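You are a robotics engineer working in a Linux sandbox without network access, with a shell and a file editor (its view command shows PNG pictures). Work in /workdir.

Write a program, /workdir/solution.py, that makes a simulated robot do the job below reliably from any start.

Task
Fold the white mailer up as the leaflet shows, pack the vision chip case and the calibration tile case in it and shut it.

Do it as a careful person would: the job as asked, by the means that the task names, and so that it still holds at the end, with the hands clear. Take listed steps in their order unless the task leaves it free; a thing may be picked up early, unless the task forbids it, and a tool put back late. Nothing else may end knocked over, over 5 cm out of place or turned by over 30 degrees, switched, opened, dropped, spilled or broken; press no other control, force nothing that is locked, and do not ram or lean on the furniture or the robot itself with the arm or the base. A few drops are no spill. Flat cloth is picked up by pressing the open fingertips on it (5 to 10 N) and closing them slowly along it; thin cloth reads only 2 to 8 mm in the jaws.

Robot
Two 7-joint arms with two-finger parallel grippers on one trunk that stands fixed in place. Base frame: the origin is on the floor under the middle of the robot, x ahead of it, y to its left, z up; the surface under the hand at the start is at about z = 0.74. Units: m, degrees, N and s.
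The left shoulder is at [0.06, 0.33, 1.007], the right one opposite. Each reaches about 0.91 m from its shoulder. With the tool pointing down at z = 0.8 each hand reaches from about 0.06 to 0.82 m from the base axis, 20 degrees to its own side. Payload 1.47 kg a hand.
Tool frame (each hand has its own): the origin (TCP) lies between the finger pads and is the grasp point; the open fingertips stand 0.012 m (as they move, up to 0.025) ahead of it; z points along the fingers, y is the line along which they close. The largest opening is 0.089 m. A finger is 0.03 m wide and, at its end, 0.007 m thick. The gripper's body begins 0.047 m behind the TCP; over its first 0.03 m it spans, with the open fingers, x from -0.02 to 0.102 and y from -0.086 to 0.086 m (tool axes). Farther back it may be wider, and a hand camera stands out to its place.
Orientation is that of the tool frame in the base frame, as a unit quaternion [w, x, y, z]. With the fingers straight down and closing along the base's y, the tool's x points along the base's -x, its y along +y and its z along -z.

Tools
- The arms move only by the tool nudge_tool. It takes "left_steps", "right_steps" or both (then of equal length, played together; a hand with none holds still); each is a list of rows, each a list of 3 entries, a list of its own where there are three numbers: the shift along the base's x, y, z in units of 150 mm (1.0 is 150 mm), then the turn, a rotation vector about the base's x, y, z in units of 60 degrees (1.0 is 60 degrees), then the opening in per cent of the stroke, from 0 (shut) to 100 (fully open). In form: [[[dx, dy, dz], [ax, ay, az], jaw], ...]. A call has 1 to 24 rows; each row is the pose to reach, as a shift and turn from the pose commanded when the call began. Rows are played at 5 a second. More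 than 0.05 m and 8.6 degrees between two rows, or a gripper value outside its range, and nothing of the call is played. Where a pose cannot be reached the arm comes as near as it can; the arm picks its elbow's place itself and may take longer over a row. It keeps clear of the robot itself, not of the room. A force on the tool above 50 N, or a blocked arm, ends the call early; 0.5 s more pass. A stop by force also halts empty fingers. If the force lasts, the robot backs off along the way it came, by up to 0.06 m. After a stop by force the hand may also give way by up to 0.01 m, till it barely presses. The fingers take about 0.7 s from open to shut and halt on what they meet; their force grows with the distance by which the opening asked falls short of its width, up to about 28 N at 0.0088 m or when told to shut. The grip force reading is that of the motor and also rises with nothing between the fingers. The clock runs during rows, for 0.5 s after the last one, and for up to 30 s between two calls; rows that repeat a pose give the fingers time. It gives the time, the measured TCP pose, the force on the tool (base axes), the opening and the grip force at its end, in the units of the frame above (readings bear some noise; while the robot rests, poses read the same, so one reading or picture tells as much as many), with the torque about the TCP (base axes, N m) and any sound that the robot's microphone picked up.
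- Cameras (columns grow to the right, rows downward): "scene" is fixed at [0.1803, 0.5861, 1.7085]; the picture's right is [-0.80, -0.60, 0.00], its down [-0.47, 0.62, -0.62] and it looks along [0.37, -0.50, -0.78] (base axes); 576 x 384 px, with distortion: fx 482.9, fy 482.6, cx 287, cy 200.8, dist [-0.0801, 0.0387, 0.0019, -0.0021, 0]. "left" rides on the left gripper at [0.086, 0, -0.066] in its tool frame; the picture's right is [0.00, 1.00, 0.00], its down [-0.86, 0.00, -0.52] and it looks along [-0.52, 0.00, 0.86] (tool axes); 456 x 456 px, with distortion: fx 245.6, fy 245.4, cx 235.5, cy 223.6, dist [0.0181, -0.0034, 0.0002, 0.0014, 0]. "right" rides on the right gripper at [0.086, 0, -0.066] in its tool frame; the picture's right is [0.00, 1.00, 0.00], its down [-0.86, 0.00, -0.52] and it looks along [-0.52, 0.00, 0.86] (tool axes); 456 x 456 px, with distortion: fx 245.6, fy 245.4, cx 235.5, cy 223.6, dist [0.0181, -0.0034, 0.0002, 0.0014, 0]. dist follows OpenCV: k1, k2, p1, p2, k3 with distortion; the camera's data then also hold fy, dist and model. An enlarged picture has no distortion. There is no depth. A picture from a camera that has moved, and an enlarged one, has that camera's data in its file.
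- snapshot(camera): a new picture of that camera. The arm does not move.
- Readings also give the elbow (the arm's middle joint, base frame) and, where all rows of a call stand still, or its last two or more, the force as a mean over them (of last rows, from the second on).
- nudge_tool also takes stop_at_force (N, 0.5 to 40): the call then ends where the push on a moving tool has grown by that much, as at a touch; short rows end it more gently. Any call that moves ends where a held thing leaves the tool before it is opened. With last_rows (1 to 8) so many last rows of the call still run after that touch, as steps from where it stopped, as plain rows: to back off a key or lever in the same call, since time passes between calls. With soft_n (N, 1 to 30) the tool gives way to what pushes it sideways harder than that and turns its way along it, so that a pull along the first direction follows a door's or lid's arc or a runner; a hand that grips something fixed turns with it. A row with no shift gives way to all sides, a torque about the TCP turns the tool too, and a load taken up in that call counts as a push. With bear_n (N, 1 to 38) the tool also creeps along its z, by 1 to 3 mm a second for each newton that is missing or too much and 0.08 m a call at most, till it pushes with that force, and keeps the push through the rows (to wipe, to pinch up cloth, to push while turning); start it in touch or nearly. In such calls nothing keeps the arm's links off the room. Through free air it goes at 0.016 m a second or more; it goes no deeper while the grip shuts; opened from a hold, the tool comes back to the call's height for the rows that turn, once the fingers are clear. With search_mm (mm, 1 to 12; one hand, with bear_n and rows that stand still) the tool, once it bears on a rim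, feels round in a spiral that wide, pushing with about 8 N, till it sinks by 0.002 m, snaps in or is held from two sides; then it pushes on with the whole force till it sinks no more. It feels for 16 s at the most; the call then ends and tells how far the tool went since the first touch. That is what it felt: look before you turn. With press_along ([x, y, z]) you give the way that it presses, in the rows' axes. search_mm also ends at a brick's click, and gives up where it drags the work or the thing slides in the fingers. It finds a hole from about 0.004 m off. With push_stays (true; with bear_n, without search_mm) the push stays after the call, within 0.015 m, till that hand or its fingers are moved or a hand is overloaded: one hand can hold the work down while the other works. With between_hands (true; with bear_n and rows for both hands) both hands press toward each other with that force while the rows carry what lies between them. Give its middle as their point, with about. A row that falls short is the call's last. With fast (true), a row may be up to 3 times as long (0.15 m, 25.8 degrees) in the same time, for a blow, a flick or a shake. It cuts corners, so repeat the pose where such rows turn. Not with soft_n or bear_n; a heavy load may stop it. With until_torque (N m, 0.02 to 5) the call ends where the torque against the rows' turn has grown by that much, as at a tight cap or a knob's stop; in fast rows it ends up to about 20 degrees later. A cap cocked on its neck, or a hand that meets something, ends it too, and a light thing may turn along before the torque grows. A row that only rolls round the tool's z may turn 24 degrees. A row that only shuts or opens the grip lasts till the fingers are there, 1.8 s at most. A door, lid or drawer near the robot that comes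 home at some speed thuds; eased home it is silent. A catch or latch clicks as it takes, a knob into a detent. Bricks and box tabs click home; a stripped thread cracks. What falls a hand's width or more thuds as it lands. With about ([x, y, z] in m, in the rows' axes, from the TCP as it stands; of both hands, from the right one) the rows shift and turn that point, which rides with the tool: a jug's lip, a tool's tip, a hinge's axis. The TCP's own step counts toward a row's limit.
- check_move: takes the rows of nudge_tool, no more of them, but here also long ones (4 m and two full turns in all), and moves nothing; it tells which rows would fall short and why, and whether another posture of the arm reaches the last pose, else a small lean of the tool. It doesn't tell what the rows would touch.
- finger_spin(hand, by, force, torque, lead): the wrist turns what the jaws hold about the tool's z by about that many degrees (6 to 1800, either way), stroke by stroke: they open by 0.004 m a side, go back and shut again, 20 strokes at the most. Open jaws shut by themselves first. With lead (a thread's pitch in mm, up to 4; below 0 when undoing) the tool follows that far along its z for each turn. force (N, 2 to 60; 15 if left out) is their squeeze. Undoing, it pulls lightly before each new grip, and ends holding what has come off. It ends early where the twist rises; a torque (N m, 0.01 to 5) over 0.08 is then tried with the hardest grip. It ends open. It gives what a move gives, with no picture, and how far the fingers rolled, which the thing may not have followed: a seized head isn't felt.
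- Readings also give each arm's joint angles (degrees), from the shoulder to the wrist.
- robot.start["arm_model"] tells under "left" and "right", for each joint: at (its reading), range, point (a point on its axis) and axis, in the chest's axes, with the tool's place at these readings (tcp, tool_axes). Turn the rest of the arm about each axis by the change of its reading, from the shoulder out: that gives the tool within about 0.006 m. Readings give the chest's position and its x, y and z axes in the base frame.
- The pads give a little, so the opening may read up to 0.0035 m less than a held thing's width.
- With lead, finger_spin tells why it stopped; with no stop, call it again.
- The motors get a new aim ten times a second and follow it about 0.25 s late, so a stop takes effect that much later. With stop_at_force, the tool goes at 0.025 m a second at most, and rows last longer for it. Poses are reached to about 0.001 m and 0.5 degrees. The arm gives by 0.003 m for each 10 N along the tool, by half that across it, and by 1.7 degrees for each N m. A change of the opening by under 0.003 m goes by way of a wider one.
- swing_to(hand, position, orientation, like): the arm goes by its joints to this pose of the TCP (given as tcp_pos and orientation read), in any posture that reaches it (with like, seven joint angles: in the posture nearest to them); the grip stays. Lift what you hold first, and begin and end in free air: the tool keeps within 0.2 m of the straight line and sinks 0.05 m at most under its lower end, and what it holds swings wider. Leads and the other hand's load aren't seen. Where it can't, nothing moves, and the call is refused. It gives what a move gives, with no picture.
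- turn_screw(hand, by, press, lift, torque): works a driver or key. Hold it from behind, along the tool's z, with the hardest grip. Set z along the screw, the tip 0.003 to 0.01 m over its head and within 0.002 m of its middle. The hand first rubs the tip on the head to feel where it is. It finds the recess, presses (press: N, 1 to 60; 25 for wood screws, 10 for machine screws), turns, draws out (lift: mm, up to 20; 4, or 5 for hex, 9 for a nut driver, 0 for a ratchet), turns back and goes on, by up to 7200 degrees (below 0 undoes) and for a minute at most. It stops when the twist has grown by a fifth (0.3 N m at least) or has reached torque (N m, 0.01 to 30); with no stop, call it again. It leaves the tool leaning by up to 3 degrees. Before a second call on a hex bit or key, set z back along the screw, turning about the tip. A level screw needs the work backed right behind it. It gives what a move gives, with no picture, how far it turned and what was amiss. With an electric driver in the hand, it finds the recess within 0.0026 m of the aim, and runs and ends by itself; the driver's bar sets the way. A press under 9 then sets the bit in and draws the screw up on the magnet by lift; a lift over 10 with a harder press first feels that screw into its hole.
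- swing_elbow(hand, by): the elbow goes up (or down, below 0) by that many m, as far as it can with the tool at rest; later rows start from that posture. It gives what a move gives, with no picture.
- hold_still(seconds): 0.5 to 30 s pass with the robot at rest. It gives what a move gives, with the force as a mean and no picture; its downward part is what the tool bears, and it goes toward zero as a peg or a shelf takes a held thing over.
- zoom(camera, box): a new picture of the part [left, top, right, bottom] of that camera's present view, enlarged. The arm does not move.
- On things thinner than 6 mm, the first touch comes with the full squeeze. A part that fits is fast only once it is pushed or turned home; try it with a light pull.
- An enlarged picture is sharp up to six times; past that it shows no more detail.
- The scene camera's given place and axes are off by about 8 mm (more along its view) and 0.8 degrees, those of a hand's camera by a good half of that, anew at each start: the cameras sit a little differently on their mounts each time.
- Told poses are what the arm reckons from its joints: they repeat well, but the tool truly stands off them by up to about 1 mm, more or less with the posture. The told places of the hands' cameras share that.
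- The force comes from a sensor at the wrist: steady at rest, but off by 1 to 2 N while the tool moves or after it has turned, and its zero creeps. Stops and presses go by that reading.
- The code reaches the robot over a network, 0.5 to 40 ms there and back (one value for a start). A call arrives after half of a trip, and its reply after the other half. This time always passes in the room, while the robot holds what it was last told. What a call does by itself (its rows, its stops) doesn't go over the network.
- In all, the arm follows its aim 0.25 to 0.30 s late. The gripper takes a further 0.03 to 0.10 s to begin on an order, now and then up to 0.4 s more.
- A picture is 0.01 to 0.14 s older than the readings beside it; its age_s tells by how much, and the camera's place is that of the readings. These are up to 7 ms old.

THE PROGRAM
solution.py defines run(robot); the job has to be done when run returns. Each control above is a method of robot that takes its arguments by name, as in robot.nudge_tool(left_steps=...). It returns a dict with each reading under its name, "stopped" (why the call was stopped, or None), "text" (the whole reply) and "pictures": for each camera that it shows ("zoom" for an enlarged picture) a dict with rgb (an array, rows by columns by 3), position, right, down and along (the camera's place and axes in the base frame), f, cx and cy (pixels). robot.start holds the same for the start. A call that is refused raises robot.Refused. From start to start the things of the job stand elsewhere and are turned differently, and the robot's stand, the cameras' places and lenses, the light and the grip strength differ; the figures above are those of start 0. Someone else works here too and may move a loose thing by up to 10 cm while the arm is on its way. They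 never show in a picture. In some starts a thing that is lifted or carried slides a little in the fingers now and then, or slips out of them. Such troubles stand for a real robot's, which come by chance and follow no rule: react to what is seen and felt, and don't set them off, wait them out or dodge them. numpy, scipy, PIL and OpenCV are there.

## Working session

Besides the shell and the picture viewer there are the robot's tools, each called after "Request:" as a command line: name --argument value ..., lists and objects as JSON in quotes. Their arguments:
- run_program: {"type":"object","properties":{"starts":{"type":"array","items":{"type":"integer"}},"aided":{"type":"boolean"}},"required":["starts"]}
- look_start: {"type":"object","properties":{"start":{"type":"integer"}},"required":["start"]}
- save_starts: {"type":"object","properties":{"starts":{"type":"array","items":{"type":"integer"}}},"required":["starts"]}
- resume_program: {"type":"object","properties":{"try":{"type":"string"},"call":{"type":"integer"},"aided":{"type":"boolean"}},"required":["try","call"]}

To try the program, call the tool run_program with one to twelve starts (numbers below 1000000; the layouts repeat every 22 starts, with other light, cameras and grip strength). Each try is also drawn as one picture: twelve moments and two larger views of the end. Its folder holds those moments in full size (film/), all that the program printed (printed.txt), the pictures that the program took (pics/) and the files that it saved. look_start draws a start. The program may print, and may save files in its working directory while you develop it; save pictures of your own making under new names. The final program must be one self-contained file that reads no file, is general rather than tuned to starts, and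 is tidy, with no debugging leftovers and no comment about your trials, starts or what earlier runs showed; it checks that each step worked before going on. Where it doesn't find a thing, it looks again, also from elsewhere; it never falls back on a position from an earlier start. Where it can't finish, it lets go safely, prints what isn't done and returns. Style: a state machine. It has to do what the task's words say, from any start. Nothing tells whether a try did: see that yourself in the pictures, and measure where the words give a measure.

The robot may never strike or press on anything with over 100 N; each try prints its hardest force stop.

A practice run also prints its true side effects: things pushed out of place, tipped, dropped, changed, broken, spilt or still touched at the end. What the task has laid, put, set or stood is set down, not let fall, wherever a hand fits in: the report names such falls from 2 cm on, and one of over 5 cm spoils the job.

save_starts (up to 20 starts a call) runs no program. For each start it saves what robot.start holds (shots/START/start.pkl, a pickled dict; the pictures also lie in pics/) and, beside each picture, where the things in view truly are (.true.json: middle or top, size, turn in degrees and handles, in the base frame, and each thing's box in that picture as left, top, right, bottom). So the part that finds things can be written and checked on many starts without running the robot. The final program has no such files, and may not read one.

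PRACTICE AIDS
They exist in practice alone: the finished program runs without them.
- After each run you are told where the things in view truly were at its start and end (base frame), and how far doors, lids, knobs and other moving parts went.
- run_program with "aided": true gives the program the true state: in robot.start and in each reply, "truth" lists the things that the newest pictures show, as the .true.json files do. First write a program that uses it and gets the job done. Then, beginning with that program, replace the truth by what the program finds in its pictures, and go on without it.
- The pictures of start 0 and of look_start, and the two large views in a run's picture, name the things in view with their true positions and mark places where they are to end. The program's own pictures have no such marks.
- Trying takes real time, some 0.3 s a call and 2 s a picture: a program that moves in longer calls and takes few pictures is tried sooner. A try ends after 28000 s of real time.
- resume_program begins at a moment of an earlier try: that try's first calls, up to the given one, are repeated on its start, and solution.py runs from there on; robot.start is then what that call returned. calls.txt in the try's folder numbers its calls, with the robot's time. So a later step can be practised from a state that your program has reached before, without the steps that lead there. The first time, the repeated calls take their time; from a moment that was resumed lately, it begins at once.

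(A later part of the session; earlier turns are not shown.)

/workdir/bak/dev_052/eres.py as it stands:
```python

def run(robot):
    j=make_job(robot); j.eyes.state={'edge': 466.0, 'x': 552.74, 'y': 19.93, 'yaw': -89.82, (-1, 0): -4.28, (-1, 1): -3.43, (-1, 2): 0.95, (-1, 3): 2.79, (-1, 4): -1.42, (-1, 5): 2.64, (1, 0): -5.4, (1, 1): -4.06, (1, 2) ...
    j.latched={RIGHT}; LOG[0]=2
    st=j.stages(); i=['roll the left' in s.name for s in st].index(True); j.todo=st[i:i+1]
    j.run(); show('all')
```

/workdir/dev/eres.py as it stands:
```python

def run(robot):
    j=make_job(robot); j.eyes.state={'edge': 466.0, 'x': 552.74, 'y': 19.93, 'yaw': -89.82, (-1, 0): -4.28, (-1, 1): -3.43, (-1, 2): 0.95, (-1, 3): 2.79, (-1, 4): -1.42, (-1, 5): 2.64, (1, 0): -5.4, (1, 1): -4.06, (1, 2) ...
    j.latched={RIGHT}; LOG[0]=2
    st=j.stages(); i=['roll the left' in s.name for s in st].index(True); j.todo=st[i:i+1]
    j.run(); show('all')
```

Request:
run_program --starts '[24,30,44,48,49,50,53,54,62]' --aided true

```text
start 24: the program ran to its end; ended at 534 s after 233 calls; force stops 1, the hardest at 50 N; side effects: loan box lid is still touched; loan box left dust is still touched; picture: runs/052_start24/film.png
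truly, at the start (base frame, m): white mailer middle [0.432, 0.032, 0.741], turned -91.0 degrees; vision chip case middle [0.533, 0.439, 0.749], turned -28.0 degrees; white mailer inside top [0.436, 0.032, 0.743], turned -91.0 degrees; calibration tile case middle [0.56, -0.304, 0.749], turned -4.0 degrees; white mailer left outer wall middle [0.435, 0.166, 0.741], turned to -0.0 degrees (shut 90.0, open 0.0); white mailer left wall top middle [0.435, 0.2, 0.741], turned to 0.0 degrees (shut 90.0, open 0.0); white mailer left inner wall middle [0.436, 0.233, 0.741], turned to 0.0 degrees (shut 90.0, open 0.0); white mailer left front ear middle [0.346, 0.16, 0.741], turned to -0.0 degrees (shut 90.0, open 0.0); white mailer right inner wall middle [0.428, -0.169, 0.741], turned to 0.0 degrees (shut 90.0, open 0.0); white mailer right wall top middle [0.429, -0.136, 0.741], turned to 0.0 degrees (shut 90.0, open 0.0); white mailer left back ear middle [0.523, 0.157, 0.741], turned to 0.0 degrees (shut 90.0, open 0.0); white mailer right outer wall middle [0.43, -0.102, 0.741], turned to -0.0 degrees (shut 90.0, open 0.0); white mailer right back ear middle [0.518, -0.096, 0.741], turned to 0.0 degrees (shut 90.0, open 0.0); white mailer right front ear middle [0.342, -0.092, 0.741], turned to -0.0 degrees (shut 90.0, open 0.0); white mailer front wall middle [0.343, 0.034, 0.741], turned to 0.0 degrees (shut 90.0, open 0.0); white mailer back wall middle [0.522, 0.031, 0.741], turned to -0.0 degrees (shut 90.0, open 0.0)
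truly, at the end (base frame, m): white mailer middle [0.553, 0.235, 0.974], turned 93.0 degrees; vision chip case middle [0.533, 0.439, 0.749], turned -28.0 degrees; calibration tile case middle [0.519, -0.335, 0.749], turned -3.0 degrees; white mailer left lid wing middle [0.5, 0.366, 1.102], turned to -0.2 degrees (shut 90.0, open 0.0); white mailer left back ear middle [0.526, 0.277, 1.084], turned to 79.4 degrees (shut 90.0, open 0.0); white mailer lid middle [0.5, 0.376, 0.988], turned to -0.5 degrees (shut 90.0, open 0.0); white mailer back wall middle [0.499, 0.288, 0.98], turned to 67.4 degrees (shut 90.0, open 0.0); white mailer left outer wall middle [0.554, 0.222, 1.108], turned to 0.4 degrees (shut 90.0, open 0.0); white mailer left front ear middle [0.603, 0.241, 1.076], turned to 87.7 degrees (shut 90.0, open 0.0); white mailer left inner wall middle [0.555, 0.216, 1.175], turned to -0.0 degrees (shut 90.0, open 0.0); white mailer tuck flap middle [0.5, 0.46, 0.996], turned to 0.2 degrees (shut 90.0, open 0.0); white mailer front wall middle [0.625, 0.236, 0.974], turned to 78.5 degrees (shut 90.0, open 0.0); white mailer right back ear middle [0.525, 0.296, 0.875], turned to 79.9 degrees (shut 90.0, open 0.0); white mailer right lid wing middle [0.499, 0.387, 0.874], turned to 0.0 degrees (shut 90.0, open 0.0); white mailer right inner wall middle [0.579, 0.306, 0.865], turned to 69.7 degrees (shut 90.0, open 0.0); white mailer right front ear middle [0.602, 0.26, 0.876], turned to 88.9 degrees (shut 90.0, open 0.0)
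truly, parts that move: white mailer left outer wall turns from 90 (shut) to 0 (open) degrees: -0 at the start, -0 to 2.3 on the way, 0.4 at the end; white mailer left wall top turns from 90 (shut) to 0 (open) degrees: 0 at the start, 0 to 0.1 on the way, -0 at the end; white mailer left inner wall turns from 90 (shut) to 0 (open) degrees: 0 at the start, -0.1 to 0 on the way, -0 at the end; white mailer left front ear turns from 90 (shut) to 0 (open) degrees: -0 at the start, -5.4 to 162.5 on the way, 87.7 at the end; white mailer right inner wall turns from 90 (shut) to 0 (open) degrees: 0 at the start, 0 to 119.2 on the way, 69.7 at the end; white mailer right wall top turns from 90 (shut) to 0 (open) degrees: 0 at the start, 0 to 72.5 on the way, 36.9 at the end; white mailer left back ear turns from 90 (shut) to 0 (open) degrees: 0 at the start, 0 to 141.6 on the way, 79.4 at the end; white mailer right outer wall turns from 90 (shut) to 0 (open) degrees: -0 at the start, -0 to 90.4 on the way, 49.9 at the end
Trying to raise the front wall: a move was stopped in row 24 (left hand): the force on the tool passed its limit at 50 N (the readings are from after the stop); the commanded pose is now the measured one
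Trying to roll the right inner wall in: it is not done yet
Trying to roll the right inner wall in: a move was stopped in row 20 (right hand): the arm was blocked (forearm on something outside); the commanded pose is now the measured one
Trying to roll the right inner wall in: a move was stopped in row 6 (right hand): the arm was blocked; the commanded pose is now the measured one
Trying to roll the right inner wall in: a move was stopped in row 5 (right hand): the arm was blocked (forearm on something outside); the commanded pose is now the measured one
Trying to roll the right inner wall in: the mailer is not to be seen
Trying to roll the right inner wall in: the mailer is not to be seen
Trying to roll the right inner wall in: the mailer is not to be seen
Not done: roll the right inner wall in; raise the left side wall; roll the left inner wall in; pack the vision chip case; pack the calibration tile case; fold the tuck flap; fold the left lid wing; fold the right lid wing; shut the lid.

start 30: the program ran to its end; ended at 778 s after 363 calls; force stops 0; side effects: none; picture: runs/052_start30/film.png
truly, at the start (base frame, m): white mailer middle [0.57, 0.041, 0.741], turned -92.0 degrees; vision chip case middle [0.654, 0.415, 0.749], turned 53.0 degrees; white mailer inside top [0.574, 0.041, 0.743], turned -92.0 degrees; calibration tile case middle [0.701, -0.238, 0.749], turned 135.0 degrees
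truly, at the end (base frame, m): white mailer left wall top middle [0.556, 0.252, 0.802], turned to 92.2 degrees (shut 90.0, open 0.0); white mailer left lid wing middle [0.556, 0.244, 0.778], turned to 90.1 degrees (shut 90.0, open 0.0); white mailer left outer wall middle [0.556, 0.255, 0.772], turned to 89.6 degrees (shut 90.0, open 0.0); white mailer left inner wall middle [0.556, 0.248, 0.772], turned to 87.1 degrees (shut 90.0, open 0.0); white mailer lid middle [0.556, 0.152, 0.8], turned to 91.1 degrees (shut 90.0, open 0.0); white mailer front wall middle [0.497, 0.152, 0.772], turned to 89.1 degrees (shut 90.0, open 0.0); white mailer tuck flap middle [0.5, 0.152, 0.771], turned to 88.5 degrees (shut 90.0, open 0.0); white mailer back wall middle [0.614, 0.152, 0.772], turned to 91.2 degrees (shut 90.0, open 0.0); white mailer right wall top middle [0.556, 0.051, 0.802], turned to 92.1 degrees (shut 90.0, open 0.0); white mailer right lid wing middle [0.556, 0.059, 0.778], turned to 89.5 degrees (shut 90.0, open 0.0); white mailer right inner wall middle [0.556, 0.055, 0.772], turned to 87.2 degrees (shut 90.0, open 0.0); white mailer right outer wall middle [0.556, 0.048, 0.772], turned to 89.6 degrees (shut 90.0, open 0.0)
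truly, parts that move: white mailer left inner wall turns from 90 (shut) to 0 (open) degrees: 0 at the start, 0 to 111.6 on the way, 87.1 at the end; white mailer left front ear turns from 90 (shut) to 0 (open) degrees: -0 at the start, -42.5 to 160.9 on the way, 89.5 at the end; white mailer left wall top turns from 90 (shut) to 0 (open) degrees: 0 at the start, 0 to 98.9 on the way, 92.2 at the end; white mailer left outer wall turns from 90 (shut) to 0 (open) degrees: -0 at the start, -0 to 90.4 on the way, 89.6 at the end; white mailer right inner wall turns from 90 (shut) to 0 (open) degrees: 0 at the start, 0 to 112.4 on the way, 87.2 at the end; white mailer right wall top turns from 90 (shut) to 0 (open) degrees: 0 at the start, 0 to 99.5 on the way, 92.1 at the end; white mailer right front ear turns from 90 (shut) to 0 (open) degrees: -0 at the start, -42.5 to 159.8 on the way, 89.5 at the end; white mailer right outer wall turns from 90 (shut) to 0 (open) degrees: -0 at the start, -0 to 90.5 on the way, 89.6 at the end
The mailer is folded, packed and shut.

start 44: the program ran to its end; ended at 849 s after 401 calls; force stops 0; side effects: none; picture: runs/052_start44/film.png
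truly, at the start (base frame, m): white mailer middle [0.539, 0.015, 0.741], turned -42.0 degrees; vision chip case middle [0.697, 0.401, 0.749], turned -159.0 degrees; white mailer inside top [0.541, 0.018, 0.743], turned -42.0 degrees; calibration tile case middle [0.572, -0.242, 0.749], turned -171.0 degrees; white mailer front wall middle [0.479, -0.051, 0.741], turned to 0.0 degrees (shut 90.0, open 0.0); white mailer right front ear middle [0.573, -0.135, 0.741], turned to -0.0 degrees (shut 90.0, open 0.0); white mailer left front ear middle [0.386, 0.034, 0.741], turned to -0.0 degrees (shut 90.0, open 0.0); white mailer right outer wall middle [0.638, -0.074, 0.741], turned to -0.0 degrees (shut 90.0, open 0.0); white mailer right wall top middle [0.663, -0.097, 0.741], turned to 0.0 degrees (shut 90.0, open 0.0); white mailer left outer wall middle [0.439, 0.105, 0.741], turned to -0.0 degrees (shut 90.0, open 0.0); white mailer right inner wall middle [0.688, -0.119, 0.741], turned to 0.0 degrees (shut 90.0, open 0.0); white mailer left wall top middle [0.414, 0.128, 0.741], turned to -0.0 degrees (shut 90.0, open 0.0); white mailer back wall middle [0.599, 0.082, 0.741], turned to -0.0 degrees (shut 90.0, open 0.0); white mailer right back ear middle [0.691, -0.004, 0.741], turned to 0.0 degrees (shut 90.0, open 0.0); white mailer left inner wall middle [0.389, 0.15, 0.741], turned to 0.0 degrees (shut 90.0, open 0.0); white mailer left back ear middle [0.504, 0.165, 0.741], turned to 0.0 degrees (shut 90.0, open 0.0)
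truly, at the end (base frame, m): white mailer left wall top middle [0.495, 0.25, 0.802], turned to 92.3 degrees (shut 90.0, open 0.0); white mailer left lid wing middle [0.496, 0.242, 0.778], turned to 89.8 degrees (shut 90.0, open 0.0); white mailer left outer wall middle [0.496, 0.253, 0.772], turned to 89.6 degrees (shut 90.0, open 0.0); white mailer left inner wall middle [0.495, 0.246, 0.772], turned to 87.0 degrees (shut 90.0, open 0.0); white mailer lid middle [0.493, 0.15, 0.8], turned to 91.1 degrees (shut 90.0, open 0.0); white mailer back wall middle [0.551, 0.148, 0.772], turned to 91.2 degrees (shut 90.0, open 0.0); white mailer front wall middle [0.434, 0.151, 0.772], turned to 89.1 degrees (shut 90.0, open 0.0); white mailer tuck flap middle [0.437, 0.151, 0.771], turned to 88.5 degrees (shut 90.0, open 0.0); white mailer right wall top middle [0.491, 0.05, 0.802], turned to 92.2 degrees (shut 90.0, open 0.0); white mailer right lid wing middle [0.491, 0.058, 0.778], turned to 89.3 degrees (shut 90.0, open 0.0); white mailer right inner wall middle [0.491, 0.053, 0.772], turned to 87.2 degrees (shut 90.0, open 0.0); white mailer right outer wall middle [0.491, 0.046, 0.772], turned to 89.6 degrees (shut 90.0, open 0.0)
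truly, parts that move: white mailer front wall turns from 90 (shut) to 0 (open) degrees: 0 at the start, -8.4 to 146.9 on the way, 89.1 at the end; white mailer right front ear turns from 90 (shut) to 0 (open) degrees: -0 at the start, -27.9 to 161.2 on the way, 89.5 at the end; white mailer left front ear turns from 90 (shut) to 0 (open) degrees: -0 at the start, -27.9 to 161.1 on the way, 89.5 at the end; white mailer right outer wall turns from 90 (shut) to 0 (open) degrees: -0 at the start, -0 to 90.4 on the way, 89.6 at the end; white mailer right wall top turns from 90 (shut) to 0 (open) degrees: 0 at the start, 0 to 99.3 on the way, 92.2 at the end; white mailer left outer wall turns from 90 (shut) to 0 (open) degrees: -0 at the start, -0 to 90.4 on the way, 89.6 at the end; white mailer right inner wall turns from 90 (shut) to 0 (open) degrees: 0 at the start, 0 to 108 on the way, 87.2 at the end; white mailer left wall top turns from 90 (shut) to 0 (open) degrees: -0 at the start, -0 to 99.4 on the way, 92.3 at the end
Trying to pack the vision chip case: a move was stopped in row 15 (left hand): the held thing left the tool; the commanded pose is now the measured one
Trying to pack the vision chip case: it is not done yet
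Trying to pack the calibration tile case: a move was stopped in row 9 (right hand): the held thing left the tool; the commanded pose is now the measured one
Trying to pack the calibration tile case: it is not done yet
The mailer is folded, packed and shut.

start 48: the program ran to its end; ended at 825 s after 375 calls; force stops 0; side effects: none; picture: runs/052_start48/film.png
truly, at the start (base frame, m): white mailer middle [0.562, -0.059, 0.741], turned 9.0 degrees; vision chip case middle [0.659, 0.304, 0.749], turned 66.0 degrees; white mailer inside top [0.562, -0.055, 0.743], turned 9.0 degrees; calibration tile case middle [0.663, -0.278, 0.749], turned -133.0 degrees; white mailer front wall middle [0.576, -0.147, 0.741], turned to 0.0 degrees (shut 90.0, open 0.0); white mailer left front ear middle [0.452, -0.166, 0.741], turned to -0.0 degrees (shut 90.0, open 0.0); white mailer right front ear middle [0.701, -0.126, 0.741], turned to -0.0 degrees (shut 90.0, open 0.0); white mailer left outer wall middle [0.43, -0.081, 0.741], turned to -0.0 degrees (shut 90.0, open 0.0); white mailer left lid wing middle [0.421, 0.099, 0.741], turned to 0.0 degrees (shut 90.0, open 0.0); white mailer left wall top middle [0.396, -0.086, 0.741], turned to -0.0 degrees (shut 90.0, open 0.0); white mailer tuck flap middle [0.521, 0.199, 0.741], turned to -0.0 degrees (shut 90.0, open 0.0); white mailer lid middle [0.534, 0.116, 0.741], turned to -0.0 degrees (shut 90.0, open 0.0); white mailer left inner wall middle [0.364, -0.091, 0.741], turned to -0.0 degrees (shut 90.0, open 0.0); white mailer left back ear middle [0.424, 0.008, 0.741], turned to 0.0 degrees (shut 90.0, open 0.0); white mailer right outer wall middle [0.695, -0.038, 0.741], turned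 to -0.0 degrees (shut 90.0, open 0.0); white mailer back wall middle [0.548, 0.029, 0.741], turned to -0.0 degrees (shut 90.0, open 0.0)
truly, at the end (base frame, m): white mailer left wall top middle [0.496, 0.25, 0.802], turned to 91.6 degrees (shut 90.0, open 0.0); white mailer left lid wing middle [0.497, 0.243, 0.778], turned to 89.1 degrees (shut 90.0, open 0.0); white mailer left outer wall middle [0.496, 0.254, 0.772], turned to 89.6 degrees (shut 90.0, open 0.0); white mailer left inner wall middle [0.496, 0.247, 0.772], turned to 87.8 degrees (shut 90.0, open 0.0); white mailer lid middle [0.495, 0.15, 0.8], turned to 91.9 degrees (shut 90.0, open 0.0); white mailer back wall middle [0.552, 0.149, 0.772], turned to 90.4 degrees (shut 90.0, open 0.0); white mailer front wall middle [0.435, 0.151, 0.772], turned to 89.8 degrees (shut 90.0, open 0.0); white mailer tuck flap middle [0.438, 0.151, 0.771], turned to 87.6 degrees (shut 90.0, open 0.0); white mailer right wall top middle [0.492, 0.05, 0.802], turned to 92.2 degrees (shut 90.0, open 0.0); white mailer right lid wing middle [0.493, 0.058, 0.778], turned to 89.0 degrees (shut 90.0, open 0.0); white mailer right inner wall middle [0.492, 0.054, 0.772], turned to 87.1 degrees (shut 90.0, open 0.0); white mailer right outer wall middle [0.492, 0.047, 0.772], turned to 89.6 degrees (shut 90.0, open 0.0)
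truly, parts that move: white mailer front wall turns from 90 (shut) to 0 (open) degrees: 0 at the start, -9.3 to 152.2 on the way, 89.8 at the end; white mailer left front ear turns from 90 (shut) to 0 (open) degrees: -0 at the start, -49 to 161.5 on the way, 89.5 at the end; white mailer right front ear turns from 90 (shut) to 0 (open) degrees: -0 at the start, -49 to 160.2 on the way, 89.5 at the end; white mailer left outer wall turns from 90 (shut) to 0 (open) degrees: -0 at the start, -0 to 90.4 on the way, 89.6 at the end; white mailer left lid wing turns from 90 (shut) to 0 (open) degrees: 0 at the start, -0.8 to 152.8 on the way, 89.1 at the end; white mailer left wall top turns from 90 (shut) to 0 (open) degrees: -0 at the start, -0 to 99.1 on the way, 91.6 at the end; white mailer tuck flap turns from 90 (shut) to 0 (open) degrees: -0 at the start, -0.3 to 120.6 on the way, 87.6 at the end; white mailer lid turns from 90 (shut) to 0 (open) degrees: -0 at the start, -3.6 to 91.9 on the way, 91.9 at the end
The mailer is folded, packed and shut.

start 49: the program ran to its end; ended at 502 s after 226 calls; force stops 1, the hardest at 50 N; side effects: loan box lid is still touched; loan box left dust is still touched; picture: runs/052_start49/film.png
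truly, at the start (base frame, m): white mailer middle [0.464, -0.024, 0.741], turned -66.0 degrees; vision chip case middle [0.493, 0.294, 0.749], turned -170.0 degrees; white mailer inside top [0.467, -0.023, 0.743], turned -66.0 degrees; calibration tile case middle [0.675, -0.269, 0.749], turned -24.0 degrees; white mailer right front ear middle [0.434, -0.175, 0.741], turned to -0.0 degrees (shut 90.0, open 0.0); white mailer left inner wall middle [0.383, 0.16, 0.741], turned to 0.0 degrees (shut 90.0, open 0.0); white mailer left wall top middle [0.396, 0.13, 0.741], turned to 0.0 degrees (shut 90.0, open 0.0); white mailer left outer wall middle [0.41, 0.099, 0.741], turned to -0.0 degrees (shut 90.0, open 0.0); white mailer left back ear middle [0.494, 0.127, 0.741], turned to 0.0 degrees (shut 90.0, open 0.0); white mailer right outer wall middle [0.518, -0.147, 0.741], turned to -0.0 degrees (shut 90.0, open 0.0); white mailer right wall top middle [0.531, -0.178, 0.741], turned to 0.0 degrees (shut 90.0, open 0.0); white mailer right inner wall middle [0.545, -0.208, 0.741], turned to 0.0 degrees (shut 90.0, open 0.0); white mailer front wall middle [0.382, -0.06, 0.741], turned to 0.0 degrees (shut 90.0, open 0.0); white mailer left front ear middle [0.332, 0.056, 0.741], turned to -0.0 degrees (shut 90.0, open 0.0); white mailer left lid wing middle [0.581, 0.152, 0.741], turned to 0.0 degrees (shut 90.0, open 0.0); white mailer right back ear middle [0.595, -0.104, 0.741], turned to 0.0 degrees (shut 90.0, open 0.0)
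truly, at the end (base frame, m): white mailer middle [0.553, 0.236, 0.975], turned 95.0 degrees; vision chip case middle [0.522, 0.377, 0.749], turned -170.0 degrees; calibration tile case middle [0.518, -0.334, 0.749], turned -25.0 degrees; white mailer left lid wing middle [0.5, 0.367, 1.102], turned to 1.0 degrees (shut 90.0, open 0.0); white mailer left back ear middle [0.525, 0.278, 1.083], turned to 82.4 degrees (shut 90.0, open 0.0); white mailer lid middle [0.499, 0.377, 0.988], turned to -0.5 degrees (shut 90.0, open 0.0); white mailer back wall middle [0.499, 0.289, 0.98], turned to 67.4 degrees (shut 90.0, open 0.0); white mailer left outer wall middle [0.554, 0.223, 1.108], turned to 0.3 degrees (shut 90.0, open 0.0); white mailer left front ear middle [0.602, 0.242, 1.074], turned to 91.4 degrees (shut 90.0, open 0.0); white mailer left inner wall middle [0.554, 0.217, 1.175], turned to -0.0 degrees (shut 90.0, open 0.0); white mailer tuck flap middle [0.499, 0.46, 0.996], turned to 0.4 degrees (shut 90.0, open 0.0); white mailer front wall middle [0.624, 0.238, 0.974], turned to 79.2 degrees (shut 90.0, open 0.0); white mailer right back ear middle [0.524, 0.297, 0.875], turned to 79.5 degrees (shut 90.0, open 0.0); white mailer right lid wing middle [0.498, 0.388, 0.874], turned to 0.0 degrees (shut 90.0, open 0.0); white mailer right inner wall middle [0.577, 0.306, 0.865], turned to 69.6 degrees (shut 90.0, open 0.0); white mailer right front ear middle [0.601, 0.261, 0.876], turned to 89.3 degrees (shut 90.0, open 0.0)
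truly, parts that move: white mailer right front ear turns from 90 (shut) to 0 (open) degrees: -0 at the start, -6.4 to 160 on the way, 89.3 at the end; white mailer left inner wall turns from 90 (shut) to 0 (open) degrees: 0 at the start, 0 to 0 on the way, -0 at the end; white mailer left wall top turns from 90 (shut) to 0 (open) degrees: 0 at the start, 0 to 0 on the way, 0 at the end; white mailer left outer wall turns from 90 (shut) to 0 (open) degrees: -0 at the start, -0 to 2 on the way, 0.3 at the end; white mailer left back ear turns from 90 (shut) to 0 (open) degrees: 0 at the start, 0 to 146.2 on the way, 82.4 at the end; white mailer right outer wall turns from 90 (shut) to 0 (open) degrees: -0 at the start, -0 to 90.4 on the way, 49.6 at the end; white mailer right wall top turns from 90 (shut) to 0 (open) degrees: 0 at the start, -0.1 to 73.1 on the way, 39.2 at the end; white mailer right inner wall turns from 90 (shut) to 0 (open) degrees: 0 at the start, 0 to 118.9 on the way, 69.6 at the end
Trying to raise the front wall: a move was stopped in row 24 (left hand): the force on the tool passed its limit at 50 N (the readings are from after the stop); the commanded pose is now the measured one
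Trying to roll the right inner wall in: it is not done yet
Trying to roll the right inner wall in: a move was stopped in row 20 (right hand): the arm was blocked (forearm on something outside); the commanded pose is now the measured one
Trying to roll the right inner wall in: a move was stopped in row 7 (right hand): the arm was blocked (forearm on something outside); the commanded pose is now the measured one
Trying to roll the right inner wall in: a move was stopped in row 4 (right hand): the arm was blocked (forearm on something outside); the commanded pose is now the measured one
Trying to roll the right inner wall in: a pose was out of reach
Trying to roll the right inner wall in: a pose was out of reach
Trying to roll the right inner wall in: a pose was out of reach
Not done: roll the right inner wall in; raise the left side wall; roll the left inner wall in; pack the vision chip case; pack the calibration tile case; fold the tuck flap; fold the left lid wing; fold the right lid wing; shut the lid.

start 50: the program ran to its end; ended at 765 s after 352 calls; force stops 0; side effects: none; picture: runs/052_start50/film.png
truly, at the start (base frame, m): white mailer middle [0.555, -0.059, 0.741], turned -124.0 degrees; vision chip case middle [0.651, 0.286, 0.749], turned 0.0 degrees; white mailer inside top [0.559, -0.061, 0.743], turned -124.0 degrees; calibration tile case middle [0.66, -0.389, 0.749], turned 47.0 degrees; white mailer right back ear middle [0.558, -0.213, 0.741], turned to 0.0 degrees (shut 90.0, open 0.0); white mailer right lid wing middle [0.64, -0.254, 0.741], turned to 0.0 degrees (shut 90.0, open 0.0); white mailer left front ear middle [0.552, 0.095, 0.741], turned to -0.0 degrees (shut 90.0, open 0.0); white mailer right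 wall top middle [0.462, -0.199, 0.741], turned to 0.0 degrees (shut 90.0, open 0.0); white mailer right inner wall middle [0.443, -0.226, 0.741], turned to 0.0 degrees (shut 90.0, open 0.0); white mailer right outer wall middle [0.481, -0.171, 0.741], turned to -0.0 degrees (shut 90.0, open 0.0); white mailer front wall middle [0.481, -0.01, 0.741], turned to 0.0 degrees (shut 90.0, open 0.0); white mailer back wall middle [0.63, -0.109, 0.741], turned to -0.0 degrees (shut 90.0, open 0.0); white mailer left outer wall middle [0.63, 0.052, 0.741], turned to -0.0 degrees (shut 90.0, open 0.0); white mailer lid middle [0.703, -0.158, 0.741], turned to -0.0 degrees (shut 90.0, open 0.0); white mailer left wall top middle [0.649, 0.08, 0.741], turned to 0.0 degrees (shut 90.0, open 0.0); white mailer left inner wall middle [0.667, 0.108, 0.741], turned to 0.0 degrees (shut 90.0, open 0.0)
truly, at the end (base frame, m): white mailer left wall top middle [0.512, 0.252, 0.802], turned to 92.2 degrees (shut 90.0, open 0.0); white mailer left lid wing middle [0.512, 0.243, 0.778], turned to 90.2 degrees (shut 90.0, open 0.0); white mailer left outer wall middle [0.512, 0.255, 0.772], turned to 89.6 degrees (shut 90.0, open 0.0); white mailer left inner wall middle [0.512, 0.248, 0.772], turned to 87.1 degrees (shut 90.0, open 0.0); white mailer lid middle [0.512, 0.152, 0.8], turned to 91.1 degrees (shut 90.0, open 0.0); white mailer front wall middle [0.452, 0.152, 0.772], turned to 89.1 degrees (shut 90.0, open 0.0); white mailer back wall middle [0.57, 0.151, 0.772], turned to 91.2 degrees (shut 90.0, open 0.0); white mailer right wall top middle [0.511, 0.051, 0.802], turned to 92.8 degrees (shut 90.0, open 0.0); white mailer right lid wing middle [0.511, 0.059, 0.778],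 turned to 89.0 degrees (shut 90.0, open 0.0); white mailer right inner wall middle [0.511, 0.055, 0.772], turned to 86.5 degrees (shut 90.0, open 0.0); white mailer right outer wall middle [0.511, 0.048, 0.772], turned to 89.6 degrees (shut 90.0, open 0.0)
truly, parts that move: white mailer right back ear turns from 90 (shut) to 0 (open) degrees: 0 at the start, 0 to 143.6 on the way, 89.5 at the end; white mailer right lid wing turns from 90 (shut) to 0 (open) degrees: 0 at the start, 0 to 151.4 on the way, 89 at the end; white mailer left front ear turns from 90 (shut) to 0 (open) degrees: -0 at the start, -27.9 to 161.4 on the way, 89.5 at the end; white mailer right wall top turns from 90 (shut) to 0 (open) degrees: 0 at the start, -0.1 to 99.4 on the way, 92.8 at the end; white mailer right inner wall turns from 90 (shut) to 0 (open) degrees: 0 at the start, 0 to 110 on the way, 86.5 at the end; white mailer right outer wall turns from 90 (shut) to 0 (open) degrees: -0 at the start, -0 to 90.5 on the way, 89.6 at the end; white mailer front wall turns from 90 (shut) to 0 (open) degrees: 0 at the start, -8.8 to 147 on the way, 89.1 at the end; white mailer back wall turns from 90 (shut) to 0 (open) degrees: -0 at the start, -4.8 to 132.5 on the way, 91.2 at the end
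The mailer is folded, packed and shut.

start 53: the program ran to its end; ended at 904 s after 413 calls; force stops 1, the hardest at 50 N; side effects: none; picture: runs/052_start53/film.png
truly, at the start (base frame, m): white mailer middle [0.618, 0.037, 0.741], turned 43.0 degrees; vision chip case middle [0.512, 0.427, 0.749], turned 19.0 degrees; white mailer inside top [0.615, 0.04, 0.743], turned 43.0 degrees; calibration tile case middle [0.596, -0.229, 0.749], turned 63.0 degrees; white mailer left inner wall middle [0.471, -0.101, 0.741], turned to 0.0 degrees (shut 90.0, open 0.0); white mailer left wall top middle [0.495, -0.078, 0.741], turned to 0.0 degrees (shut 90.0, open 0.0); white mailer left outer wall middle [0.52, -0.055, 0.741], turned to -0.0 degrees (shut 90.0, open 0.0); white mailer left front ear middle [0.586, -0.114, 0.741], turned to -0.0 degrees (shut 90.0, open 0.0); white mailer tuck flap middle [0.439, 0.228, 0.741], turned to -0.0 degrees (shut 90.0, open 0.0); white mailer left back ear middle [0.466, 0.015, 0.741], turned to 0.0 degrees (shut 90.0, open 0.0); white mailer lid middle [0.497, 0.166, 0.741], turned to -0.0 degrees (shut 90.0, open 0.0); white mailer left lid wing middle [0.412, 0.089, 0.741], turned to 0.0 degrees (shut 90.0, open 0.0); white mailer back wall middle [0.557, 0.102, 0.741], turned to -0.0 degrees (shut 90.0, open 0.0); white mailer right lid wing middle [0.579, 0.245, 0.741], turned to 0.0 degrees (shut 90.0, open 0.0); white mailer front wall middle [0.679, -0.028, 0.741], turned to 0.0 degrees (shut 90.0, open 0.0); white mailer right back ear middle [0.65, 0.188, 0.741], turned to 0.0 degrees (shut 90.0, open 0.0)
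truly, at the end (base frame, m): white mailer left wall top middle [0.508, 0.252, 0.802], turned to 92.2 degrees (shut 90.0, open 0.0); white mailer left lid wing middle [0.509, 0.244, 0.778], turned to 90.2 degrees (shut 90.0, open 0.0); white mailer left outer wall middle [0.508, 0.255, 0.772], turned to 89.6 degrees (shut 90.0, open 0.0); white mailer left inner wall middle [0.508, 0.248, 0.772], turned to 87.1 degrees (shut 90.0, open 0.0); white mailer lid middle [0.508, 0.152, 0.8], turned to 91.9 degrees (shut 90.0, open 0.0); white mailer front wall middle [0.447, 0.153, 0.772], turned to 89.8 degrees (shut 90.0, open 0.0); white mailer tuck flap middle [0.45, 0.153, 0.771], turned to 87.6 degrees (shut 90.0, open 0.0); white mailer back wall middle [0.565, 0.151, 0.772], turned to 90.4 degrees (shut 90.0, open 0.0); white mailer right wall top middle [0.505, 0.052, 0.803], turned to 87.1 degrees (shut 90.0, open 0.0); white mailer right lid wing middle [0.506, 0.06, 0.778], turned to 90.7 degrees (shut 90.0, open 0.0); white mailer right inner wall middle [0.505, 0.055, 0.773], turned to 92.2 degrees (shut 90.0, open 0.0); white mailer right outer wall middle [0.504, 0.048, 0.772], turned to 89.6 degrees (shut 90.0, open 0.0)
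truly, parts that move: white mailer left inner wall turns from 90 (shut) to 0 (open) degrees: 0 at the start, -0.1 to 107.8 on the way, 87.1 at the end; white mailer left wall top turns from 90 (shut) to 0 (open) degrees: 0 at the start, -0.1 to 98.6 on the way, 92.2 at the end; white mailer left outer wall turns from 90 (shut) to 0 (open) degrees: -0 at the start, -0 to 90.4 on the way, 89.6 at the end; white mailer left front ear turns from 90 (shut) to 0 (open) degrees: -0 at the start, -11.9 to 160.3 on the way, 89.5 at the end; white mailer tuck flap turns from 90 (shut) to 0 (open) degrees: -0 at the start, -0.5 to 120 on the way, 87.6 at the end; white mailer left back ear turns from 90 (shut) to 0 (open) degrees: 0 at the start, 0 to 143.8 on the way, 89.5 at the end; white mailer lid turns from 90 (shut) to 0 (open) degrees: -0 at the start, -3.5 to 91.9 on the way, 91.9 at the end; white mailer left lid wing turns from 90 (shut) to 0 (open) degrees: 0 at the start, -0.3 to 154.6 on the way, 90.2 at the end
Trying to raise the front wall: a move was stopped in row 24 (left hand): the force on the tool passed its limit at 50 N (the readings are from after the stop); the commanded pose is now the measured one
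Trying to pack the calibration tile case: a move was stopped in row 7 (right hand): the held thing left the tool; the commanded pose is now the measured one
Trying to pack the calibration tile case: it is not done yet
Trying to pack the calibration tile case: a move was stopped in row 17 (right hand): the held thing left the tool; the commanded pose is now the measured one
Trying to pack the calibration tile case: it is not done yet
The mailer is folded, packed and shut.

start 54: the program ran to its end; ended at 853 s after 381 calls; force stops 0; side effects: none; picture: runs/052_start54/film.png
truly, at the start (base frame, m): white mailer middle [0.594, -0.097, 0.741], turned 55.0 degrees; vision chip case middle [0.522, 0.223, 0.749], turned -39.0 degrees; white mailer inside top [0.59, -0.095, 0.743], turned 55.0 degrees; calibration tile case middle [0.685, -0.291, 0.749], turned 24.0 degrees; white mailer left inner wall middle [0.477, -0.261, 0.741], turned to 0.0 degrees (shut 90.0, open 0.0); white mailer right lid wing middle [0.514, 0.099, 0.741], turned to 0.0 degrees (shut 90.0, open 0.0); white mailer left wall top middle [0.496, -0.234, 0.741], turned to 0.0 degrees (shut 90.0, open 0.0); white mailer tuck flap middle [0.38, 0.054, 0.741], turned to -0.0 degrees (shut 90.0, open 0.0); white mailer left outer wall middle [0.516, -0.207, 0.741], turned to -0.0 degrees (shut 90.0, open 0.0); white mailer left back ear middle [0.449, -0.149, 0.741], turned to 0.0 degrees (shut 90.0, open 0.0); white mailer lid middle [0.449, 0.005, 0.741], turned to -0.0 degrees (shut 90.0, open 0.0); white mailer left front ear middle [0.592, -0.251, 0.741], turned to -0.0 degrees (shut 90.0, open 0.0); white mailer right back ear middle [0.595, 0.057, 0.741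], turned to 0.0 degrees (shut 90.0, open 0.0); white mailer left lid wing middle [0.382, -0.087, 0.741], turned to 0.0 degrees (shut 90.0, open 0.0); white mailer back wall middle [0.52, -0.045, 0.741], turned to -0.0 degrees (shut 90.0, open 0.0); white mailer front wall middle [0.666, -0.149, 0.741], turned to 0.0 degrees (shut 90.0, open 0.0)
truly, at the end (base frame, m): white mailer left wall top middle [0.512, 0.251, 0.802], turned to 92.1 degrees (shut 90.0, open 0.0); white mailer left lid wing middle [0.512, 0.243, 0.778], turned to 89.9 degrees (shut 90.0, open 0.0); white mailer left outer wall middle [0.512, 0.254, 0.772], turned to 89.6 degrees (shut 90.0, open 0.0); white mailer left inner wall middle [0.512, 0.247, 0.772], turned to 87.2 degrees (shut 90.0, open 0.0); white mailer lid middle [0.512, 0.15, 0.8], turned to 91.1 degrees (shut 90.0, open 0.0); white mailer front wall middle [0.452, 0.151, 0.772], turned to 89.1 degrees (shut 90.0, open 0.0); white mailer tuck flap middle [0.455, 0.151, 0.771], turned to 88.5 degrees (shut 90.0, open 0.0); white mailer back wall middle [0.57, 0.15, 0.772], turned to 91.2 degrees (shut 90.0, open 0.0); white mailer right wall top middle [0.511, 0.05, 0.802], turned to 93.1 degrees (shut 90.0, open 0.0); white mailer right lid wing middle [0.511, 0.058, 0.778], turned to 89.0 degrees (shut 90.0, open 0.0); white mailer right inner wall middle [0.511, 0.054, 0.772], turned to 86.3 degrees (shut 90.0, open 0.0); white mailer right outer wall middle [0.511, 0.047, 0.772], turned to 89.6 degrees (shut 90.0, open 0.0)
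truly, parts that move: white mailer left inner wall turns from 90 (shut) to 0 (open) degrees: 0 at the start, 0 to 109.4 on the way, 87.2 at the end; white mailer right lid wing turns from 90 (shut) to 0 (open) degrees: 0 at the start, 0 to 151.1 on the way, 89 at the end; white mailer left wall top turns from 90 (shut) to 0 (open) degrees: 0 at the start, 0 to 98.6 on the way, 92.1 at the end; white mailer tuck flap turns from 90 (shut) to 0 (open) degrees: -0 at the start, -0.2 to 120.8 on the way, 88.5 at the end; white mailer left outer wall turns from 90 (shut) to 0 (open) degrees: -0 at the start, -0 to 90.4 on the way, 89.6 at the end; white mailer left back ear turns from 90 (shut) to 0 (open) degrees: 0 at the start, 0 to 145.7 on the way, 89.5 at the end; white mailer lid turns from 90 (shut) to 0 (open) degrees: -0 at the start, -3.6 to 91.2 on the way, 91.1 at the end; white mailer left front ear turns from 90 (shut) to 0 (open) degrees: -0 at the start, -37.9 to 159 on the way, 89.5 at the end
The mailer is folded, packed and shut.

start 62: the program ran to its end; ended at 868 s after 399 calls; force stops 0; side effects: none; picture: runs/052_start62/film.png
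truly, at the start (base frame, m): white mailer middle [0.666, -0.004, 0.741], turned 129.0 degrees; vision chip case middle [0.657, 0.337, 0.749], turned -90.0 degrees; white mailer inside top [0.663, -0.007, 0.743], turned 129.0 degrees; calibration tile case middle [0.827, -0.324, 0.749], turned 167.0 degrees; white mailer right inner wall middle [0.54, 0.152, 0.741], turned to 0.0 degrees (shut 90.0, open 0.0); white mailer right wall top middle [0.561, 0.126, 0.741], turned to 0.0 degrees (shut 90.0, open 0.0); white mailer right back ear middle [0.518, 0.038, 0.741], turned to 0.0 degrees (shut 90.0, open 0.0); white mailer right outer wall middle [0.582, 0.1, 0.741], turned to -0.0 degrees (shut 90.0, open 0.0); white mailer right lid wing middle [0.455, -0.027, 0.741], turned to 0.0 degrees (shut 90.0, open 0.0); white mailer right front ear middle [0.655, 0.149, 0.741], turned to -0.0 degrees (shut 90.0, open 0.0); white mailer back wall middle [0.596, -0.061, 0.741], turned to -0.0 degrees (shut 90.0, open 0.0); white mailer lid middle [0.527, -0.116, 0.741], turned to -0.0 degrees (shut 90.0, open 0.0); white mailer front wall middle [0.735, 0.051, 0.741], turned to 0.0 degrees (shut 90.0, open 0.0)
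truly, at the end (base frame, m): white mailer left wall top middle [0.558, 0.252, 0.803], turned to 90.1 degrees (shut 90.0, open 0.0); white mailer left lid wing middle [0.558, 0.244, 0.778], turned to 89.1 degrees (shut 90.0, open 0.0); white mailer left outer wall middle [0.558, 0.255, 0.772], turned to 89.5 degrees (shut 90.0, open 0.0); white mailer left inner wall middle [0.558, 0.248, 0.772], turned to 89.2 degrees (shut 90.0, open 0.0); white mailer lid middle [0.558, 0.152, 0.8], turned to 91.1 degrees (shut 90.0, open 0.0); white mailer front wall middle [0.499, 0.152, 0.772], turned to 89.1 degrees (shut 90.0, open 0.0); white mailer back wall middle [0.617, 0.152, 0.772], turned to 91.2 degrees (shut 90.0, open 0.0); white mailer right wall top middle [0.558, 0.051, 0.802], turned to 92.3 degrees (shut 90.0, open 0.0); white mailer right lid wing middle [0.558, 0.06, 0.778], turned to 89.7 degrees (shut 90.0, open 0.0); white mailer right inner wall middle [0.558, 0.055, 0.772], turned to 87.1 degrees (shut 90.0, open 0.0); white mailer right outer wall middle [0.558, 0.048, 0.772], turned to 89.6 degrees (shut 90.0, open 0.0)
truly, parts that move: white mailer right inner wall turns from 90 (shut) to 0 (open) degrees: 0 at the start, 0 to 108.6 on the way, 87.1 at the end; white mailer right wall top turns from 90 (shut) to 0 (open) degrees: 0 at the start, 0 to 99.4 on the way, 92.3 at the end; white mailer right back ear turns from 90 (shut) to 0 (open) degrees: 0 at the start, 0 to 144.1 on the way, 89.5 at the end; white mailer right outer wall turns from 90 (shut) to 0 (open) degrees: -0 at the start, -0 to 90.4 on the way, 89.6 at the end; white mailer right lid wing turns from 90 (shut) to 0 (open) degrees: 0 at the start, 0 to 152.4 on the way, 89.7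 at the end; white mailer right front ear turns from 90 (shut) to 0 (open) degrees: -0 at the start, -28.1 to 161.2 on the way, 89.5 at the end; white mailer back wall turns from 90 (shut) to 0 (open) degrees: -0 at the start, -4 to 133.2 on the way, 91.2 at the end; white mailer lid turns from 90 (shut) to 0 (open) degrees: -0 at the start, -3.2 to 91.2 on the way, 91.1 at the end
The mailer is folded, packed and shut.
```

```bash
cd /workdir; ls; wc -l dev/*.py; cat all.sh final.py sm.sh res.py
```

```text
MUJOCO_LOG.TXT
__pycache__
all.sh
bak
dev
final.py
lg.sh
mk.sh
pics
res.py
runs
shots
sm.sh
solution.py
start0
view
    22 dev/cam.py
    65 dev/dbg.py
    25 dev/e1.py
    21 dev/e10.py
    17 dev/e11.py
    30 dev/e12.py
    27 dev/e13.py
    10 dev/e14.py
    13 dev/e15.py
     9 dev/e16.py
    15 dev/e2.py
    21 dev/e3.py
    25 dev/e4.py
    33 dev/e5.py
    39 dev/e6.py
    34 dev/e7.py
    27 dev/e8.py
    19 dev/e9.py
     6 dev/eres.py
    92 dev/lib0.py
    19 dev/loc.py
   309 dev/p0_base.py
   272 dev/p1_see.py
   341 dev/p2_fold.py
    79 dev/p3_slide.py
    75 dev/p4_pack.py
   282 dev/p5_job.py
    10 dev/rep.py
   198 dev/sim.py
     2 dev/sub.py
    14 dev/tile.py
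  2151 total
#!/bin/bash
/workdir/mk.sh p0_base.py p1_see.py p2_fold.py p3_slide.py p4_pack.py p5_job.py dbg.py "$@"
"""builds the clean solution.py"""
import re,subprocess
src=''.join(open('/workdir/dev/'+f).read() for f in 'p0_base.py p1_see.py p2_fold.py p3_slide.py p4_pack.py p5_job.py'.split())
src=re.sub(r'(?m)^ *(show|show_fit|show_case|log)\(.*\n','',src)
src=re.sub(r'(?m); (show|show_fit|show_case|log)\(.*$','',src)
src=re.sub(r'(?m); CUR\[.*$','',src)
open('/workdir/solution.py','w').write(src.rstrip('\n')+'\n')
assert not re.search(r'\b(show|show_fit|show_case)\(|[^.]log\(|CUR|TRUTH|truth',src)
compile(src,'solution.py','exec')
print(len(src.splitlines()),'lines'); print(*[f'{i+1}: {l}' for i,l in enumerate(src.splitlines()) if len(l)>120],sep='\n')
subprocess.run('python3 -m pyflakes solution.py; python3 -m pycodestyle --max-line-length=120 solution.py; date',shell=True,cwd='/workdir')
#!/bin/bash
# sm.sh RUNPREFIX : unusual lines of each log
for d in /workdir/runs/$1*; do echo "## $(basename $d) $(grep -o 'edge=[0-9]*' $d/log.txt | head -1) $(grep -E '^ look' $d/log.txt | grep -oE '(front|lw|rw|tuck|lid)=[-0-9/]*' | tr '\n' ' ' | awk '{print $1,$5,$7,$9,$(NF-2)}')"; grep -E "^(TROUBLE| !)" $d/log.txt | grep -v "click, click\|row 1\]" | cut -c1-${2:-170} | head -12; done
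"""res.py RUN LOOKNO FIRST_STAGE_WORDS NSTAGES : builds solution.py that resumes after that look; prints the call number"""
import sys,pickle,re,subprocess
run,n,first,count=sys.argv[1],int(sys.argv[2]),sys.argv[3],int(sys.argv[4])
d=pickle.load(open(f'/workdir/runs/{run}/look{n:02}.pkl','rb')); S={k:round(float(v),2) for k,v in d['state'].items()}
clock=float(re.search(rf'^ look{n} ([\d.]+)',open(f'/workdir/runs/{run}/log.txt').read(),re.M).group(1))
call=[int(l.split()[0]) for l in open(f'/workdir/runs/{run}/calls.txt') if l[0].isdigit() and float(l.split()[1])>clock+.15][0]
open('/workdir/dev/eres.py','w').write(f'''
def run(robot):
    j=make_job(robot); j.eyes.state={S!r}; j.folder.box=frame_of(j.eyes.state); j.has_room=True; CUR['n']={n}
    j.latched={{s for s in HAND if j.angle(HAND[s]+' inner')>50}}
    st=j.stages(); i=[{first!r} in s.name for s in st].index(True); j.todo=st[i:i+{count}]
    j.run(); show('all')
''')
subprocess.run(['/workdir/all.sh','eres.py']); print('call',call)
```

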